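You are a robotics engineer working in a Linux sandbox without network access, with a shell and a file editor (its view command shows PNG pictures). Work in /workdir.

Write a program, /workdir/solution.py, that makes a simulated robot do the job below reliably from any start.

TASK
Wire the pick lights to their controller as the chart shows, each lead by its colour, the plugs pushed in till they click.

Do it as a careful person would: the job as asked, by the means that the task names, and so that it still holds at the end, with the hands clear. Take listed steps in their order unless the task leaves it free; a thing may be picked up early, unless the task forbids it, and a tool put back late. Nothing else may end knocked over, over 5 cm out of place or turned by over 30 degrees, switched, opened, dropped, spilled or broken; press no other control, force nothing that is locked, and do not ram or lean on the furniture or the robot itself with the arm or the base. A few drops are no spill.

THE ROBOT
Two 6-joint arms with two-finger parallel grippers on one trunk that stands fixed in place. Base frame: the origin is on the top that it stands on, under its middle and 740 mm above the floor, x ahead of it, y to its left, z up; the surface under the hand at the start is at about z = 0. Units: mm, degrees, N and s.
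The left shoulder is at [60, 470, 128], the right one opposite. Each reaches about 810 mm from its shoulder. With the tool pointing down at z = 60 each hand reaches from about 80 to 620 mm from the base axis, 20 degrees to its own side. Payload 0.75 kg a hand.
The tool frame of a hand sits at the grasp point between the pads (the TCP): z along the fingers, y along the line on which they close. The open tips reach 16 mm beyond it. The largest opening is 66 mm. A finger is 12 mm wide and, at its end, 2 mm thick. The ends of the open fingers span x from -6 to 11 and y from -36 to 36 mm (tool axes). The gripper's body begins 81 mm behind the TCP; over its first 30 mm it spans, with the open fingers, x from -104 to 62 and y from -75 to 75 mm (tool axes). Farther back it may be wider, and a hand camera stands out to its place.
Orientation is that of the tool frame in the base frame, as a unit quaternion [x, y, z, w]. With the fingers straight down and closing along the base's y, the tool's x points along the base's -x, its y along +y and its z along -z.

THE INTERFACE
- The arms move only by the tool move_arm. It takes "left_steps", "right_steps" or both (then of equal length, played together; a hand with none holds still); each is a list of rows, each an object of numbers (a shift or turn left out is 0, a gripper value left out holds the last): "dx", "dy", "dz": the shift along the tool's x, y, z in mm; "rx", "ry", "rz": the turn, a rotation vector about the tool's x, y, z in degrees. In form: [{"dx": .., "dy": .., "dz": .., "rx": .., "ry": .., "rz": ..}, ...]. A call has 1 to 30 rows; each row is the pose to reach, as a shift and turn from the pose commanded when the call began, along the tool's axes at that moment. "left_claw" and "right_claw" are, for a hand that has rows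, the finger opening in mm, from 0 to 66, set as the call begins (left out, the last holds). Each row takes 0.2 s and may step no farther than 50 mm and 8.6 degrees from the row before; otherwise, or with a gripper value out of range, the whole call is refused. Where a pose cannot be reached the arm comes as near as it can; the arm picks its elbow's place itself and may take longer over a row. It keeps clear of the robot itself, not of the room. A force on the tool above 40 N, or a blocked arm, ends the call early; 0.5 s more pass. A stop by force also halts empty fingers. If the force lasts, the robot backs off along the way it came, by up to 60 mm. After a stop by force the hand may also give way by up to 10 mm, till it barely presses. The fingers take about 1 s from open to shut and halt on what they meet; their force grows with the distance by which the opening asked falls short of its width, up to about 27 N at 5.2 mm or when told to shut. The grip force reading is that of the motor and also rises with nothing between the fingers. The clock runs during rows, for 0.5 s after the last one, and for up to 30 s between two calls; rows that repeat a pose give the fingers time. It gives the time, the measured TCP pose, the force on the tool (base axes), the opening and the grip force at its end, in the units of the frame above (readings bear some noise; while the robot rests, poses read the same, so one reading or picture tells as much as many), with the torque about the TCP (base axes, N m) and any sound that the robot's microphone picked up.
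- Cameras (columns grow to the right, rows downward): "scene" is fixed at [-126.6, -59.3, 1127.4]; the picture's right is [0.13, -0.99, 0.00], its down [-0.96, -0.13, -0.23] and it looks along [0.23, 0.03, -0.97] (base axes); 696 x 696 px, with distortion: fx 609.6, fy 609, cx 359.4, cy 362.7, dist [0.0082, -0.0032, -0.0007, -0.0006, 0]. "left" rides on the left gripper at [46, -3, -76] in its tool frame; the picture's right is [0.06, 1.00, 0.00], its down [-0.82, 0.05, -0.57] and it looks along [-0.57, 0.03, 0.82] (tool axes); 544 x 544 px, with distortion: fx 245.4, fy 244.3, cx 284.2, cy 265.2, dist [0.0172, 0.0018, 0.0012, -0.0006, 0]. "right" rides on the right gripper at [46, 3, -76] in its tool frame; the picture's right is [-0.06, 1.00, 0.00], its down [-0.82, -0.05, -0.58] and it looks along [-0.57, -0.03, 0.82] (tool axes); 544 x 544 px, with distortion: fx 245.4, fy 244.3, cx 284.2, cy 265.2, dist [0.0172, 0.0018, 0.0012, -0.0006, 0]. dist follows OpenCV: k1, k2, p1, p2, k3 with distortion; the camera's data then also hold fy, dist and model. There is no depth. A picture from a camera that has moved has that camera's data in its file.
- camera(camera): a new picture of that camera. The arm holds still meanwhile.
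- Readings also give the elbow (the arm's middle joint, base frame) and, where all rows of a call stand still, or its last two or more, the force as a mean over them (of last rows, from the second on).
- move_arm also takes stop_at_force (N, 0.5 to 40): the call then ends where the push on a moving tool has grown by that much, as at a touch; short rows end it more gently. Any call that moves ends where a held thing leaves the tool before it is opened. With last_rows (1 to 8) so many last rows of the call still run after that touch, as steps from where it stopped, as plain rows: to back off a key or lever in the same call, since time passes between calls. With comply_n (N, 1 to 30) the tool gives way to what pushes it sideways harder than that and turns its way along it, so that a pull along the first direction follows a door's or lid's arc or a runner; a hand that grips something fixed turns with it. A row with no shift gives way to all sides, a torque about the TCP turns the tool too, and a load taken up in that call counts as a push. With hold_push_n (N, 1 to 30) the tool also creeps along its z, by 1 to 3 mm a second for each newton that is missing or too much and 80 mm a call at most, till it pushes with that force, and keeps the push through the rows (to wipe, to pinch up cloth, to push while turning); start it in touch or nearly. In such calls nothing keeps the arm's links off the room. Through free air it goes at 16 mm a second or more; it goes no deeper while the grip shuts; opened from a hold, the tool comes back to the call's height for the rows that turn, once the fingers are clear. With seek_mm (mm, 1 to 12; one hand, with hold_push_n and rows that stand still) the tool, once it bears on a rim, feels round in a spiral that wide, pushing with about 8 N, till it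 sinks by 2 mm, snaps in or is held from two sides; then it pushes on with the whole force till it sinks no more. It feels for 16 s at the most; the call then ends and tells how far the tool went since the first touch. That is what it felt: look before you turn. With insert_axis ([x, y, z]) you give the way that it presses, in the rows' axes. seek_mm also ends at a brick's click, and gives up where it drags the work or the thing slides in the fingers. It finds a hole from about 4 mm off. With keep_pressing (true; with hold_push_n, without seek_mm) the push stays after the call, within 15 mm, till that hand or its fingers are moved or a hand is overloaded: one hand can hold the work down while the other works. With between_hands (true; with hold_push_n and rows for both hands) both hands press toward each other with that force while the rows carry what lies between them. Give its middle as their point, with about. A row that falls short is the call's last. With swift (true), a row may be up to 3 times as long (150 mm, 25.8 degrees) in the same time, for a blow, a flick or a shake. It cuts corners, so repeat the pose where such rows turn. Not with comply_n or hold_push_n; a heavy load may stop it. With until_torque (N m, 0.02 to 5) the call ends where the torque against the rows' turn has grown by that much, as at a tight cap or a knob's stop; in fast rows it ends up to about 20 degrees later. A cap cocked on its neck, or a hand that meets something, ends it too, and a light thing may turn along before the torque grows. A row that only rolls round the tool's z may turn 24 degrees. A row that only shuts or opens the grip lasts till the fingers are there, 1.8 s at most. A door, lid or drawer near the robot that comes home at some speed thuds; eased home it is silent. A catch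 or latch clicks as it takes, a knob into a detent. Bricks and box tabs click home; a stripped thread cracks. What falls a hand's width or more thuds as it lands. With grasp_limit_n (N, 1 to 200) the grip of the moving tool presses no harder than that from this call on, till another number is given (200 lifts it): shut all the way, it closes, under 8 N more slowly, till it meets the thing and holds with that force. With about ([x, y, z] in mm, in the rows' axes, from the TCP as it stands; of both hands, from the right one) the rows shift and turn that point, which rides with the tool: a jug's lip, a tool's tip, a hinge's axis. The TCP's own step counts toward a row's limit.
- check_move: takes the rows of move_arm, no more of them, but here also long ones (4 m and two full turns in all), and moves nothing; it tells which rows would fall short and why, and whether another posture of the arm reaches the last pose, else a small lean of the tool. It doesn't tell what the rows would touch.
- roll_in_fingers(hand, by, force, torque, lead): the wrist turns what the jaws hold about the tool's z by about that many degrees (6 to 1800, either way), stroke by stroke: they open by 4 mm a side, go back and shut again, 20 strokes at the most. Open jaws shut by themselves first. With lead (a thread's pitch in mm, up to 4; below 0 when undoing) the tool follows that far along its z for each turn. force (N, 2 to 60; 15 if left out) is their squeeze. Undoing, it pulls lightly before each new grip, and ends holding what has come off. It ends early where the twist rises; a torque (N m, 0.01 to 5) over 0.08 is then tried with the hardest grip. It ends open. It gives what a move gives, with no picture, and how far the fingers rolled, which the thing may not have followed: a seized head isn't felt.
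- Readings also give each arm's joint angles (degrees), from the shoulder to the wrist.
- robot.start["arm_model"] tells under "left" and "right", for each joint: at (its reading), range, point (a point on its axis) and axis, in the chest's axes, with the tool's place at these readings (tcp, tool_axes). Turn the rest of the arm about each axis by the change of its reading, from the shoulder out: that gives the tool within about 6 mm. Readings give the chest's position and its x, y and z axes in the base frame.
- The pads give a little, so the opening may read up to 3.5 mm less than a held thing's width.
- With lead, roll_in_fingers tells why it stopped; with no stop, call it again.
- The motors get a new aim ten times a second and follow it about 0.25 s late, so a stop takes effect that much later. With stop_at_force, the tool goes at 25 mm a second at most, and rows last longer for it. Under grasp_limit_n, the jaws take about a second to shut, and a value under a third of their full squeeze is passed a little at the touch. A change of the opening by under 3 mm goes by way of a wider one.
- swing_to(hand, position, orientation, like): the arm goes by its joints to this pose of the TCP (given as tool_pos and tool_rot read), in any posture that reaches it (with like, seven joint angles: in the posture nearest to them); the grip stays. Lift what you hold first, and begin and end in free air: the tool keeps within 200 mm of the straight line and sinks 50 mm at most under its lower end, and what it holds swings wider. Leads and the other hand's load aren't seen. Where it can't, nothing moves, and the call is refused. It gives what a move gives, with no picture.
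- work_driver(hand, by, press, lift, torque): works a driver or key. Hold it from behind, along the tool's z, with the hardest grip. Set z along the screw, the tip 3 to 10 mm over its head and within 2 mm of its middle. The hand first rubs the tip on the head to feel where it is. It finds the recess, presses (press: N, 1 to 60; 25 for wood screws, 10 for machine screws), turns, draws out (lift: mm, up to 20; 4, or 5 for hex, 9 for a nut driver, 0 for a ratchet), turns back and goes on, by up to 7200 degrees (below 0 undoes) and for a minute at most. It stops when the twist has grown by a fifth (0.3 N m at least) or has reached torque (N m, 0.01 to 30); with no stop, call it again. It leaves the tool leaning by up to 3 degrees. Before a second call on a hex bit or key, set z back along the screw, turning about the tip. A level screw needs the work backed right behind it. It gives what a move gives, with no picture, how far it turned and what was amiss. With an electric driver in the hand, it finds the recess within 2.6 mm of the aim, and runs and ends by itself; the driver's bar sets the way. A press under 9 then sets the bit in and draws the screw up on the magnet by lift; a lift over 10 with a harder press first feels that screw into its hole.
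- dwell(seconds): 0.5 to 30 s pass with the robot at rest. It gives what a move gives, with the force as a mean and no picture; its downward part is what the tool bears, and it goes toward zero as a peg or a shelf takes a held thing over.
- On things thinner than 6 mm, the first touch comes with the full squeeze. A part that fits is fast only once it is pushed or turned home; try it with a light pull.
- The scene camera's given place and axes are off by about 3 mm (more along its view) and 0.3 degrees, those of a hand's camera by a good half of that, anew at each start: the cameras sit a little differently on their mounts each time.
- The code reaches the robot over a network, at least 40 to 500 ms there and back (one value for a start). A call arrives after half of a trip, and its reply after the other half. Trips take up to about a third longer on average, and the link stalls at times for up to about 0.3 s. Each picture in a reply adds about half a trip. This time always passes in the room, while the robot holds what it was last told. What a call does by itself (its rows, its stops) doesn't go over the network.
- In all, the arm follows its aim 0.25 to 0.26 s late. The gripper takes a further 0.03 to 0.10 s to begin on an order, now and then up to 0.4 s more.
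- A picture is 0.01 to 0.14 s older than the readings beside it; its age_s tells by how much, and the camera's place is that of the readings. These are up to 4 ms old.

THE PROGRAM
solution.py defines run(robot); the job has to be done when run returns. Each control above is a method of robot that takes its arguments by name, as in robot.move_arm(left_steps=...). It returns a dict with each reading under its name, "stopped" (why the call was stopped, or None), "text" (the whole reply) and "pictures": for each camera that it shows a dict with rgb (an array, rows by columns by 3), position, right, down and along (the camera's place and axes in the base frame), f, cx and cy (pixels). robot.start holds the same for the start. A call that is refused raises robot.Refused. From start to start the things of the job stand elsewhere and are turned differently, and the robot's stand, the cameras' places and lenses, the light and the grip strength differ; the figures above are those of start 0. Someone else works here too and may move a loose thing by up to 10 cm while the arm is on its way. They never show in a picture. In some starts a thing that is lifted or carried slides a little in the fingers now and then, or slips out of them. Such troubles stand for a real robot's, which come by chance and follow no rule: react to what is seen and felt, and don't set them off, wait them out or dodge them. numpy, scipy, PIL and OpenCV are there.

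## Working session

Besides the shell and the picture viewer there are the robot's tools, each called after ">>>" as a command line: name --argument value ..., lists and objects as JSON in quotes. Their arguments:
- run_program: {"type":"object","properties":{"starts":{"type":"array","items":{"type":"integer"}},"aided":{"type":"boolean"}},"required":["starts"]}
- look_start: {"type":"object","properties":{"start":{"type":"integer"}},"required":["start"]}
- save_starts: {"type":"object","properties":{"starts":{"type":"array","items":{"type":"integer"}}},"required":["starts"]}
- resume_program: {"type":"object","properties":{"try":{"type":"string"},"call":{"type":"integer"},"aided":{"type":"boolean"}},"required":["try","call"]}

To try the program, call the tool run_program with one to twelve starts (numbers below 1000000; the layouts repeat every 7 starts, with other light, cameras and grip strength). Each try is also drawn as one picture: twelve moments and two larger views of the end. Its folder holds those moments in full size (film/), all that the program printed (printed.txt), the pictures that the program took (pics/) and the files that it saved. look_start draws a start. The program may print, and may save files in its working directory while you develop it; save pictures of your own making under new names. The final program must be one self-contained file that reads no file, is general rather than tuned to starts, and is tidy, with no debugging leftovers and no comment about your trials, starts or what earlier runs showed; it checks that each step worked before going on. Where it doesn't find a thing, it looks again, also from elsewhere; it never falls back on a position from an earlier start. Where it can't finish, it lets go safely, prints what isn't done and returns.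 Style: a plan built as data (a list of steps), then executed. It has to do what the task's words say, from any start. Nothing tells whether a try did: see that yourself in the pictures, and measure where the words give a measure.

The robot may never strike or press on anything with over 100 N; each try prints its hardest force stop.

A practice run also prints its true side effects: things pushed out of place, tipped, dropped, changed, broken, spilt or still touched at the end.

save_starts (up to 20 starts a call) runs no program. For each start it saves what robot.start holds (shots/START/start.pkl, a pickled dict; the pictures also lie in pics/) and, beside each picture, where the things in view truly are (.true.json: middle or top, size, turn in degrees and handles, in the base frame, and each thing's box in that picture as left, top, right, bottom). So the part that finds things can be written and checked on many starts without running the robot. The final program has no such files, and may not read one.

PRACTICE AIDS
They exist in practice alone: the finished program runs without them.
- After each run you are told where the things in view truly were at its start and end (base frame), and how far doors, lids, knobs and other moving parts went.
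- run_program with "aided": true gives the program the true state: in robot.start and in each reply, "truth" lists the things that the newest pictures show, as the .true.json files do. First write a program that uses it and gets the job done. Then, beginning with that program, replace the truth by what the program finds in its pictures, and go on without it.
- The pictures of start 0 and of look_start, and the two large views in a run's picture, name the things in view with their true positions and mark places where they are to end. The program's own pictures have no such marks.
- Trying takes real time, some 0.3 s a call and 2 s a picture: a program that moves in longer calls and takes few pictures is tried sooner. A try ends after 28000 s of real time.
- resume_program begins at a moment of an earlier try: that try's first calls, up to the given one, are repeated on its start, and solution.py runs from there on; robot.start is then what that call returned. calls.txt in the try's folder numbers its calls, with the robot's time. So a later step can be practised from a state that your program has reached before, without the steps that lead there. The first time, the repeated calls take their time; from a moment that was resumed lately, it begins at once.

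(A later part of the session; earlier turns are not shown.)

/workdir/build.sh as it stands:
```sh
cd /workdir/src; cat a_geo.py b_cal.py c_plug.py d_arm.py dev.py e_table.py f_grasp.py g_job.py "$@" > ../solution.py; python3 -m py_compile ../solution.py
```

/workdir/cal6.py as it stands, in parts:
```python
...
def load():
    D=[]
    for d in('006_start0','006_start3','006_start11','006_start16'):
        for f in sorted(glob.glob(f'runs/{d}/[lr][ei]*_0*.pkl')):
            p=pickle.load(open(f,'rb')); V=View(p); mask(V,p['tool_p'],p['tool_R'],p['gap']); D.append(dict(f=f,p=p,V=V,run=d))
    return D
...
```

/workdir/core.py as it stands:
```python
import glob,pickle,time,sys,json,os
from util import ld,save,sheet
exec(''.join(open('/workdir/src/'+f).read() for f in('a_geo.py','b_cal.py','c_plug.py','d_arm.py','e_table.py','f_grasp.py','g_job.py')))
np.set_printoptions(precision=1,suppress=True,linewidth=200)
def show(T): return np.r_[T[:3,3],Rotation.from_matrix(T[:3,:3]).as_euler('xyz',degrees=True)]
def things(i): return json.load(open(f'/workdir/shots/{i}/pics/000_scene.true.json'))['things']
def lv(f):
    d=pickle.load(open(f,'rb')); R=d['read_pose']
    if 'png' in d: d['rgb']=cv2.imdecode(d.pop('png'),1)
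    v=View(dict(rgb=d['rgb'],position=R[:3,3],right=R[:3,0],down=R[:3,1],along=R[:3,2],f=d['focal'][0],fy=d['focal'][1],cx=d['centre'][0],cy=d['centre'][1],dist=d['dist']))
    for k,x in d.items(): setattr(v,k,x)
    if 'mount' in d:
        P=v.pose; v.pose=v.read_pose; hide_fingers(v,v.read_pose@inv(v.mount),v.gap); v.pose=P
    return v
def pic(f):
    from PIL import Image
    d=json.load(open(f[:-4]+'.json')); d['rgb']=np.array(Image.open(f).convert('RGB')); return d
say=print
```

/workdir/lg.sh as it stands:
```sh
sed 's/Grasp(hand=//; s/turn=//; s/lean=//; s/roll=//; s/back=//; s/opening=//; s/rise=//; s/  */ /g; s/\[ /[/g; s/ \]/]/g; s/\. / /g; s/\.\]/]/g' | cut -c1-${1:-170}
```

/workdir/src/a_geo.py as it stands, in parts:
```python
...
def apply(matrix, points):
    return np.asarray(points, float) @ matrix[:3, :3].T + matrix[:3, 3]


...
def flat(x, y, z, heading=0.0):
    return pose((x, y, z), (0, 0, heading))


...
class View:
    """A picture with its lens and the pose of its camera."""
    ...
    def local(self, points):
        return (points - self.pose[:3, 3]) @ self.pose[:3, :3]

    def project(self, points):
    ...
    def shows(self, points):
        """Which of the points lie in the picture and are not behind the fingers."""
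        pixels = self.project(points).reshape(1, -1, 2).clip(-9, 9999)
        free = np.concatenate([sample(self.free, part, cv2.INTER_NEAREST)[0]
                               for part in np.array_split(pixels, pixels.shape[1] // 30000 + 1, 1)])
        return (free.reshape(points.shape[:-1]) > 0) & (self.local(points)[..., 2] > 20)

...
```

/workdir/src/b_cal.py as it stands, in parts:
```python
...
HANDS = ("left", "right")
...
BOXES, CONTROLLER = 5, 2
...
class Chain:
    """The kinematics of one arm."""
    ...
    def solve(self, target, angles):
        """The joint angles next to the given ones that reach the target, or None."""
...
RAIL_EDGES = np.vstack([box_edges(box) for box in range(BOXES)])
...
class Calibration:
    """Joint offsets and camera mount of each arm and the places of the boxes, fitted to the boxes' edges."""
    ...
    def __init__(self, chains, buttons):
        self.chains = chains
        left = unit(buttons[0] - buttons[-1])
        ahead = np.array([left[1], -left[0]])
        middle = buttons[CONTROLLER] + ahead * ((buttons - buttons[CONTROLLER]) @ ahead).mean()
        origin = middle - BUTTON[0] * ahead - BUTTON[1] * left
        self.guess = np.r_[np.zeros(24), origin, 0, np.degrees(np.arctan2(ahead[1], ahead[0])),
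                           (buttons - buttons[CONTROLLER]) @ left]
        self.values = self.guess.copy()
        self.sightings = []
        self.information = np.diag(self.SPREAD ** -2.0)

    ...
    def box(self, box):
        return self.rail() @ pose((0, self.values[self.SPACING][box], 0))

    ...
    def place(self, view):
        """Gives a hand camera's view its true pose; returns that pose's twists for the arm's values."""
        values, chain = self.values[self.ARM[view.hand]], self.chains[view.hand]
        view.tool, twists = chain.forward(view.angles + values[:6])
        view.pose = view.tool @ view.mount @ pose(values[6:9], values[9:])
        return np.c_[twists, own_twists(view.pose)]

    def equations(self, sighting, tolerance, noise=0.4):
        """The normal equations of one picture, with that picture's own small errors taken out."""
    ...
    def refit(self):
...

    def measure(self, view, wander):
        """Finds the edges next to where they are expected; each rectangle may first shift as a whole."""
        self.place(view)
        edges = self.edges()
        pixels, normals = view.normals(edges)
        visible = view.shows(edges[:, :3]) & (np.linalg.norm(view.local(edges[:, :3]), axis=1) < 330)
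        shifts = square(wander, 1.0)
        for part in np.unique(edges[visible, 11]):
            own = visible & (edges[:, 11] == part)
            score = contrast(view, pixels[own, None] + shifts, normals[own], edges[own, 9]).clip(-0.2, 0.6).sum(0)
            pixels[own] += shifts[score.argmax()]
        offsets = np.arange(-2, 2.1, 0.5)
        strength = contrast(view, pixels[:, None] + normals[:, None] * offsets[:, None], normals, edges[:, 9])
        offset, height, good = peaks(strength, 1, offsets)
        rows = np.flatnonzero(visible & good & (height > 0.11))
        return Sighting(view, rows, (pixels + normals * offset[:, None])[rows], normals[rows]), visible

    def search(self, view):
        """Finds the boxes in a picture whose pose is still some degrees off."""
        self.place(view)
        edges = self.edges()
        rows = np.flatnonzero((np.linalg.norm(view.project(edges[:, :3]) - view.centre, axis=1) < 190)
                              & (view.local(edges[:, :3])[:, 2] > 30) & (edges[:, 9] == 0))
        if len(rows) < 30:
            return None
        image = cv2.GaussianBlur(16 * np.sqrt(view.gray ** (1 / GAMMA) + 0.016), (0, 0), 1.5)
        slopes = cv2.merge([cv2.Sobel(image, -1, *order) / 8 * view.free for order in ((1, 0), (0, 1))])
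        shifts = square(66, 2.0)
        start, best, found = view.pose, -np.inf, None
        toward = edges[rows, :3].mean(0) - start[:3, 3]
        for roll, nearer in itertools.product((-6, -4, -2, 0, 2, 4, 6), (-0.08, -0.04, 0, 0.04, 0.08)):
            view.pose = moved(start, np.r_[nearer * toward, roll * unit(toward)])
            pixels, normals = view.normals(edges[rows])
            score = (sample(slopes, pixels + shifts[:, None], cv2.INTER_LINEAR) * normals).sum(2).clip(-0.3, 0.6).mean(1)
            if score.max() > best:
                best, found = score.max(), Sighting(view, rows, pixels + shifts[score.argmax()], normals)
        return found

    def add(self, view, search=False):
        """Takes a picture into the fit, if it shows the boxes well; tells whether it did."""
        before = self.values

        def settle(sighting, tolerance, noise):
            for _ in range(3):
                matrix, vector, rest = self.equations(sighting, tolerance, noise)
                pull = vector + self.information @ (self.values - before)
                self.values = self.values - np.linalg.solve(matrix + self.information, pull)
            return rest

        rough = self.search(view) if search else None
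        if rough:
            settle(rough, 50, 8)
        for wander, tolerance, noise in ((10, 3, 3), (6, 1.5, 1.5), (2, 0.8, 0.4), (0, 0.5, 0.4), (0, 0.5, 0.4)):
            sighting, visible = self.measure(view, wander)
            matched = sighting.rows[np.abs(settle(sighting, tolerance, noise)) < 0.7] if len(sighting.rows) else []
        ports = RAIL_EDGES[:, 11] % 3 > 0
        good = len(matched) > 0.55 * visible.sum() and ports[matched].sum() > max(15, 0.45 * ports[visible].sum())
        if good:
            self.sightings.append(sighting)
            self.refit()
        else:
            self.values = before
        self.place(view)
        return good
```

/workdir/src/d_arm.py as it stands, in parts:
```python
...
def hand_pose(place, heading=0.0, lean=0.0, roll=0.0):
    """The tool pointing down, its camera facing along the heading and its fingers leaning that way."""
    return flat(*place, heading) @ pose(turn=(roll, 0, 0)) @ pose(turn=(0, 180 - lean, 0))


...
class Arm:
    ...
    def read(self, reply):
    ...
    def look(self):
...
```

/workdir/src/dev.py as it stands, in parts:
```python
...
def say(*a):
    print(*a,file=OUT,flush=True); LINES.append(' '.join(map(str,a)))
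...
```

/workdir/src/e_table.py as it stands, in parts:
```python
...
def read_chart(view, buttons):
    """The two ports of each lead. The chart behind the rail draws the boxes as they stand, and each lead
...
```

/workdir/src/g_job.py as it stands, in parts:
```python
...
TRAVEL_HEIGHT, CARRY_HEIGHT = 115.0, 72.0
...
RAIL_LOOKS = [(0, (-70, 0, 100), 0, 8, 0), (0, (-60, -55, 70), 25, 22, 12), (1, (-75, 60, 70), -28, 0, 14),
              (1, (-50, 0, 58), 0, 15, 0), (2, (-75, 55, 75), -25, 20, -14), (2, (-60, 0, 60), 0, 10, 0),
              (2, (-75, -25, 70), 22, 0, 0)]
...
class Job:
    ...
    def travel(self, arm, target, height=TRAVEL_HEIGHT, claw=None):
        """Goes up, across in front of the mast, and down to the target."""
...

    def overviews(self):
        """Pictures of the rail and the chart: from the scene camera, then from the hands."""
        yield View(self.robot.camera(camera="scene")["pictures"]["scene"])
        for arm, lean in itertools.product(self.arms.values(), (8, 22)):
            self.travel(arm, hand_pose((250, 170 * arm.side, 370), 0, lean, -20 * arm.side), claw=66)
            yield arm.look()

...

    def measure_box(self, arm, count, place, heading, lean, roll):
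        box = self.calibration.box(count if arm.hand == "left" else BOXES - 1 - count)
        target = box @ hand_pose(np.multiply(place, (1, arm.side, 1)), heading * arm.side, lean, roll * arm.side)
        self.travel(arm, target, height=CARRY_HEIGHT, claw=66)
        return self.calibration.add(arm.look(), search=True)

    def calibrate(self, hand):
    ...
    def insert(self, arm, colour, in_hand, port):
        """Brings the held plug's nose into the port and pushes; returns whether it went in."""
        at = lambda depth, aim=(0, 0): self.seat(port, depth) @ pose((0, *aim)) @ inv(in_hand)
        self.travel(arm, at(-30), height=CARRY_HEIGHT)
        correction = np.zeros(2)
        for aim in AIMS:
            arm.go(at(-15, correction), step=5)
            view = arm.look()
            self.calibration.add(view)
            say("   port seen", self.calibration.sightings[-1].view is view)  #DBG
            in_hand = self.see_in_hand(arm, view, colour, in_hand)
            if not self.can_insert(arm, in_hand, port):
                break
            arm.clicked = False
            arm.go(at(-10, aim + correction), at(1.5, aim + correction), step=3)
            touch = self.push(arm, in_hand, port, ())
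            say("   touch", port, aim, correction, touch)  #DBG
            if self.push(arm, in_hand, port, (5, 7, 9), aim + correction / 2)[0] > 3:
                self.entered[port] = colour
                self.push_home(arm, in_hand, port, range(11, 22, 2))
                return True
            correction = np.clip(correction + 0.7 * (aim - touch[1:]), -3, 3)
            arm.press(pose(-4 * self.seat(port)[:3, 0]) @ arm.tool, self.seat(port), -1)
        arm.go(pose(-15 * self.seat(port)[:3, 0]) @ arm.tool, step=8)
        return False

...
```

```bash
cd /workdir; python3 - <<'E'
p='/workdir/src/b_cal.py'; s=open(p).read()
s=s.replace('''        self.sightings = []
        self.information''','''        self.sightings, self.known = [], set()
        self.information''')
s=s.replace('''    def measure(self, view, wander):
        """Finds the edges next to where they are expected; each rectangle may first shift as a whole."""
        self.place(view)
        edges = self.edges()
        pixels, normals = view.normals(edges)
        visible = view.shows(edges[:, :3]) & (np.linalg.norm(view.local(edges[:, :3]), axis=1) < 330)
''','''    def measure(self, view, boxes, wander):
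        """Finds the boxes' edges next to where they are expected; each rectangle may first shift as a whole."""
        self.place(view)
        edges = self.edges()
        pixels, normals = view.normals(edges)
        near = np.linalg.norm(view.local(edges[:, :3]), axis=1) < 330
        visible = view.shows(edges[:, :3]) & near & np.isin(edges[:, 10], list(boxes))
''')
s=s.replace('''    def search(self, view):
        """Finds the boxes in a picture whose pose is still some degrees off."""
        self.place(view)
        edges = self.edges()
        rows = np.flatnonzero((np.linalg.norm(view.project(edges[:, :3]) - view.centre, axis=1) < 190)
                              & (view.local(edges[:, :3])[:, 2] > 30) & (edges[:, 9] == 0))
        if len(rows) < 30:
            return None
''','''    def search(self, view, box):
        """Finds a box in a picture whose pose is still some degrees off."""
        self.place(view)
        edges = self.edges()
        rows = np.flatnonzero((edges[:, 10] == box) & (edges[:, 9] == 0))
''')
a=s.index('    def add(self, view')
s=s[:a]+'''    def add(self, view, box, search=False):
        """Takes a picture into the fit if it shows that box well; tells whether it did."""
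        before, boxes = self.values, self.known | {box}

        def settle(sighting, tolerance, noise):
            for _ in range(3):
                matrix, vector, rest = self.equations(sighting, tolerance, noise)
                pull = vector + self.information @ (self.values - before)
                self.values = self.values - np.linalg.solve(matrix + self.information, pull)
            return rest

        if search:
            settle(self.search(view, box), 50, 3)
        for wander, tolerance, noise in ((10, 3, 3), (6, 1.5, 1.5), (2, 0.8, 0.4), (0, 0.5, 0.4), (0, 0.5, 0.4)):
            sighting, visible = self.measure(view, boxes if wander < 10 else [box], wander)
            matched = sighting.rows[np.abs(settle(sighting, tolerance, noise)) < 0.7] if len(sighting.rows) else []
        own = RAIL_EDGES[:, 10] == box
        ports = own & (RAIL_EDGES[:, 11] % 3 > 0)
        self.last = own[matched].sum(), own[visible].sum(), ports[matched].sum(), ports[visible].sum()  #DBG
        good = own[matched].sum() > 0.55 * own[visible].sum() and ports[matched].sum() > max(9, 0.45 * ports[visible].sum())
        if good:
            self.known = boxes
            self.sightings.append(sighting)
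            self.refit()
        else:
            self.values = before
        self.place(view)
        return good


'''
open(p,'w').write(s)
p='/workdir/src/g_job.py'; s=open(p).read()
s=s.replace('''        box = self.calibration.box(count if arm.hand == "left" else BOXES - 1 - count)
        target = box @ hand_pose(np.multiply(place, (1, arm.side, 1)), heading * arm.side, lean, roll * arm.side)
        self.travel(arm, target, height=CARRY_HEIGHT, claw=66)
        return self.calibration.add(arm.look(), search=True)
''','''        box = count if arm.hand == "left" else BOXES - 1 - count
        target = hand_pose(np.multiply(place, (1, arm.side, 1)), heading * arm.side, lean, roll * arm.side)
        self.travel(arm, self.calibration.box(box) @ target, height=CARRY_HEIGHT, claw=66)
        return self.calibration.add(arm.look(), box, search=True)
''')
s=s.replace("self.calibration.add(view)\n","self.calibration.add(view, port // 2)\n")
open(p,'w').write(s)
E
cat > t21.py <<'E'
from core import *
import re
def calviews(d):
    out=[]; hand=None
    for l in open(d+'/log.txt'):
        m=re.match(r'STEP measure the boxes with the (\w+)',l)
        if m: hand=m[1]; k=0
        elif l.startswith('STEP'): hand=None
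        m=re.match(r'\s+view (\d+)',l)
        if m and hand and k<7:
            c=RAIL_LOOKS[k][0]; out.append((int(m[1]),hand,c if hand=='left' else 4-c)); k+=1
    return out
def chains(d):
    st=pickle.load(open('shots/0/start.pkl','rb')); n=d.split('start')[1]
    if os.path.exists(f'shots/{n}/start.pkl'): st=pickle.load(open(f'shots/{n}/start.pkl','rb'))
    return {h:Chain(st,h) for h in HANDS}
if __name__=='__main__':
    amp=float(sys.argv[1]); part=int(sys.argv[2]); rng=np.random.default_rng(part+int(os.environ.get('SEED',0)))
    runs=[d for d in sorted(glob.glob('runs/*')) if d[5:8] in('016','018','020') and os.path.exists(d+'/log.txt') and len(calviews(d))==14][part::2]
    for d in runs[:int(os.environ.get('N',99))]:
        sp=np.array([330,170,0,-170,-330.])*np.r_[[1+amp*rng.uniform(-.04,.04)]*2,1,[1+amp*rng.uniform(-.04,.04)]*2]+amp*rng.uniform(-2,2,5)
        R=flat(236+amp*rng.uniform(-15,15),-31+amp*rng.uniform(-20,20),0,-.3+amp*rng.uniform(-3,3))
        b=apply(R,np.c_[np.full(5,42.),sp-26,np.zeros(5)])[:,:2]
        c=Calibration(chains(d),b); V=[(lv(f'{d}/v{n:03d}.pkl'),h,box) for n,h,box in calviews(d)]
        s=''; t=time.time(); L=[]
        for hand in('right','left'):
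            miss=[x for x in V if x[1]==hand]
            for _ in range(2):
                m2=[]
                for x in miss:
                    ok=c.add(x[0],x[2],search=True); s+='+' if ok else '-'; L.append((ok,*c.last))
                    if not ok: m2.append(x)
                miss=m2; s+=' '
        print(d[5:],s,c.values[24:],' '.join('%d/%d,%d/%d'%x[1:] for x in L if not x[0])[:70],'%.0fs'%(time.time()-t),flush=True)
E
export OMP_NUM_THREADS=1; (python3 t21.py 1 0 > o0.txt 2>&1 &  python3 t21.py 1 1 > o1.txt 2>&1; wait); cat o0.txt o1.txt | sh lg.sh 190
```

```text
016_start100 +++++++ +++++++ [233.3 -30 -0.7 0.1 330.4 170.1 0 -170.2 -330.3] 5s
016_start102 +++++++ +++++++ [234.1 -30.4 -0.7 0.6 330 169.8 0 -170 -329.9] 5s
016_start104 +++++++ +++++++ [236.7 -31.9 -0.3 -0.4 330.6 170.4 -0 -169.7 -329.8] 5s
016_start107 +++++++ +++++++ [232.3 -31 0.5 0.2 330.1 169.9 0 -170.1 -330.1] 5s
016_start109 +++++++ +++++++ [235.5 -30.1 -0.1 0.5 329.6 169.5 0 -170 -330] 5s
018_start105 +++++++ +++++++ [235.6 -34.2 0.6 -0.6 329.8 169.5 0 -170.2 -330.3] 5s
018_start113 +++++++ +++++++ [232.6 -29.4 0.1 0.1 329.9 169.6 0 -169.9 -330.1] 5s
018_start115 +++++++ +++++++ [233.9 -30.7 -0.5 -0.4 330.3 170.1 -0 -169.9 -329.9] 5s
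018_start117 +-+++++ + +++++++ [238.7 -31.3 -0.8 0.2 330.1 169.7 0 -170 -330.2] 7/38,0/16 5s
020_start105 +++++++ +++++++ [235.7 -33.6 0.9 -0.5 329.9 169.7 -0 -170 -330.2] 5s
020_start117 +++++++ +++++++ [238.3 -31.6 -1.2 0.2 330.2 170 0 -169.8 -329.9] 5s
020_start119 +++++++ +++++++ [236.7 -33.9 0.8 -0.5 329.7 169.5 0 -170.2 -330.3] 5s
020_start121 +++++++ +++++++ [232.3 -30.1 0.1 0.1 330.3 170.1 0 -170.1 -330] 5s
020_start123 +++++++ +++++++ [234.5 -30.4 -1.2 0.6 330.2 169.9 0 -170 -329.9] 5s
016_start101 +++++++ +++++++ [233.2 -30.9 0.3 -0.4 329.8 169.8 -0 -169.8 -330] 5s
016_start103 +++++++ +++++++ [237.3 -32 -0.2 0.2 329.8 169.6 0 -169.7 -330.1] 5s
016_start106 +++++++ +++++++ [232.3 -31 -0.3 0.1 329.9 169.7 0 -170.3 -330.4] 5s
016_start108 +++++++ +++++++ [233.5 -31.7 -0 -0.4 330.1 169.8 0 -170.1 -330.2] 5s
016_start110 +++++++ +++++++ [238 -32.3 -0.1 0.2 329.8 169.6 -0 -169.9 -330.1] 5s
018_start111 +++++++ +++++++ [237.1 -32.9 -0.5 -0.5 330.8 170.4 -0 -169.6 -329.7] 5s
018_start114 +++++++ +++++++ [232.3 -31 0.1 0.2 330.2 170 0 -170.1 -330.2] 5s
018_start116 +++++++ +++++++ [235.1 -30.2 -0.7 0.5 329.9 169.9 -0 -170 -330.1] 5s
018_start128 +++++++ +++++++ [232.5 -30.5 0.7 0.2 330 169.7 0 -169.9 -330] 5s
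020_start111 +++++++ +++++++ [237.5 -33 0.5 -0.4 330.6 170.3 0 -169.9 -330.4] 5s
020_start118 +++++++ +++++++ [236.8 -32.9 0.1 -0.4 330.8 170.3 0 -169.7 -329.9] 5s
020_start120 +++++++ +++++++ [232.7 -29.5 -0.2 0.1 329.9 169.7 0 -170.2 -330.4] 5s
020_start122 +++++++ +++++++ [233.8 -31.1 0.3 -0.4 329.9 170.1 -0 -170.2 -330.1] 5s
```

```bash
cd /workdir; export OMP_NUM_THREADS=1; (SEED=10 python3 t21.py 2 0 > o0.txt 2>&1 &  SEED=10 python3 t21.py 2 1 > o1.txt 2>&1; wait); cat o0.txt o1.txt | sh lg.sh 150
python3 - <<'E'
p='/workdir/src/g_job.py'; s=open(p).read()
a=s.index('    def overviews(self):'); b=s.index('    def measure_box(')
s=s[:a]+'''    def look_from_above(self, arm, lean):
        self.travel(arm, hand_pose((250, 170 * arm.side, 370), 0, lean, -20 * arm.side), claw=66)
        return arm.look()

    def overviews(self):
        """Pictures of the rail and the chart: one from the scene camera, then pairs from the two hands."""
        yield [View(self.robot.camera(camera="scene")["pictures"]["scene"])]
        for lean in (8, 22):
            yield [self.look_from_above(arm, lean) for arm in self.arms.values()]

    def find_chart_and_rail(self):
        buttons = None
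        for views in self.overviews():
            rows = [row for row in map(find_buttons, views) if row is not None]
            say("   buttons", [row.ravel() for row in rows])  #DBG
            if rows and buttons is None:
                left, right = (row - row[CONTROLLER] for row in (rows[0], rows[-1]))  # each end from its own side
                buttons = np.r_[left[:CONTROLLER], right[CONTROLLER:]] + np.mean(rows, 0)[CONTROLLER]
            charts = [] if buttons is None else [read_chart(view, buttons) for view in views]
            say("   charts", [bool(chart) for chart in charts])  #DBG
            self.wiring = next(filter(None, charts), None)
            if self.wiring:
                self.calibration = Calibration({hand: arm.chain for hand, arm in self.arms.items()}, buttons)
                for arm in self.arms.values():
                    arm.calibration = self.calibration
                say(self.wiring, self.calibration.values[24:])  #DBG
                return True
        return False

'''+s[b:]
open(p,'w').write(s)
E
sh build.sh
```

```text
016_start100 --+++++ ++ +++++++ [233.2 -29.9 -0.8 0.1 330.4 170.2 0 -170.1 -330.4] 37/96,4/40 25/96,8/40 6s
016_start102 -++++++ + +++++++ [234.1 -30.4 -0.7 0.6 330 169.8 0 -170 -329.9] 29/96,11/40 5s
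016_start104 +++++++ +++++++ [236.7 -31.8 -0.4 -0.5 330.6 170.4 -0 -169.8 -329.9] 5s
016_start107 +++++++ +++++++ [232.2 -31 0.5 0.2 330 169.8 -0 -170 -330] 5s
016_start109 +++++++ +++++++ [235.5 -30.2 -0.2 0.5 329.7 169.6 0 -170.1 -330.1] 5s
018_start105 +++++++ +++++++ [235.6 -34.2 0.6 -0.6 329.7 169.5 -0 -170.2 -330.3] 5s
018_start113 +++++++ +++++++ [232.6 -29.4 -0 0.1 329.9 169.6 -0 -170 -330.2] 5s
018_start115 +++++++ +++++++ [233.9 -30.8 -0.4 -0.4 330.2 170 -0 -169.8 -329.8] 5s
018_start117 +-+++++ + +++++++ [238.7 -31.3 -0.7 0.2 330 169.7 -0 -170 -330.1] 8/38,1/16 5s
020_start105 -++++++ + +++++++ [235.7 -33.7 0.9 -0.6 329.9 169.7 0 -169.9 -330.1] 21/46,0/20 5s
020_start117 +++++++ +++++++ [238.4 -31.6 -1.1 0.2 330.2 170 -0 -169.8 -330] 5s
020_start119 +++++++ +++++++ [236.7 -33.9 0.8 -0.5 329.7 169.5 0 -170.1 -330.2] 5s
020_start121 +++++++ +++++++ [232.2 -30.1 -0.1 0.1 330.3 170.2 -0 -170.1 -330] 5s
020_start123 +++++++ +++++++ [234.6 -30.4 -1.3 0.6 330.2 169.9 -0 -170.1 -329.9] 5s
016_start101 +++++++ +++++++ [233.2 -30.9 0.4 -0.4 329.8 169.7 -0 -169.8 -330] 5s
016_start103 +++++++ +++++++ [237.3 -32 -0.1 0.2 329.7 169.6 0 -169.7 -330.1] 5s
016_start106 +++++++ +++++++ [232.3 -31 -0.4 0.1 330 169.7 0 -170.2 -330.4] 5s
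016_start108 +++++++ +++++++ [233.5 -31.7 -0 -0.4 330.1 169.8 0 -170.1 -330.2] 5s
016_start110 +++++++ +++++++ [238 -32.3 0.1 0.2 329.7 169.5 -0 -169.8 -330.1] 5s
018_start111 +++++++ +++++++ [237.1 -32.9 -0.5 -0.5 330.7 170.3 -0 -169.6 -329.7] 5s
018_start114 +++++++ +++++++ [232.3 -31 -0 0.2 330.2 170 -0 -170.2 -330.3] 5s
018_start116 +++++++ +++++++ [235 -30.3 -0.7 0.5 330 170 0 -170 -330.1] 5s
018_start128 --+++++ ++ +++++++ [232.5 -30.4 0.7 0.2 330 169.7 -0 -169.9 -330.1] 42/96,8/40 40/73,4/30 5s
020_start111 +++++++ +++++++ [237.5 -33 0.6 -0.4 330.6 170.2 -0 -169.9 -330.5] 5s
020_start118 +++++++ +++++++ [236.8 -32.9 0.2 -0.5 330.7 170.3 -0 -169.7 -329.8] 5s
020_start120 +++++++ +++++++ [232.7 -29.6 -0.2 0.1 329.9 169.7 -0 -170.2 -330.5] 5s
020_start122 +++++++ +++++++ [233.9 -31.1 0.5 -0.4 329.9 170 0 -170.1 -330] 5s
```

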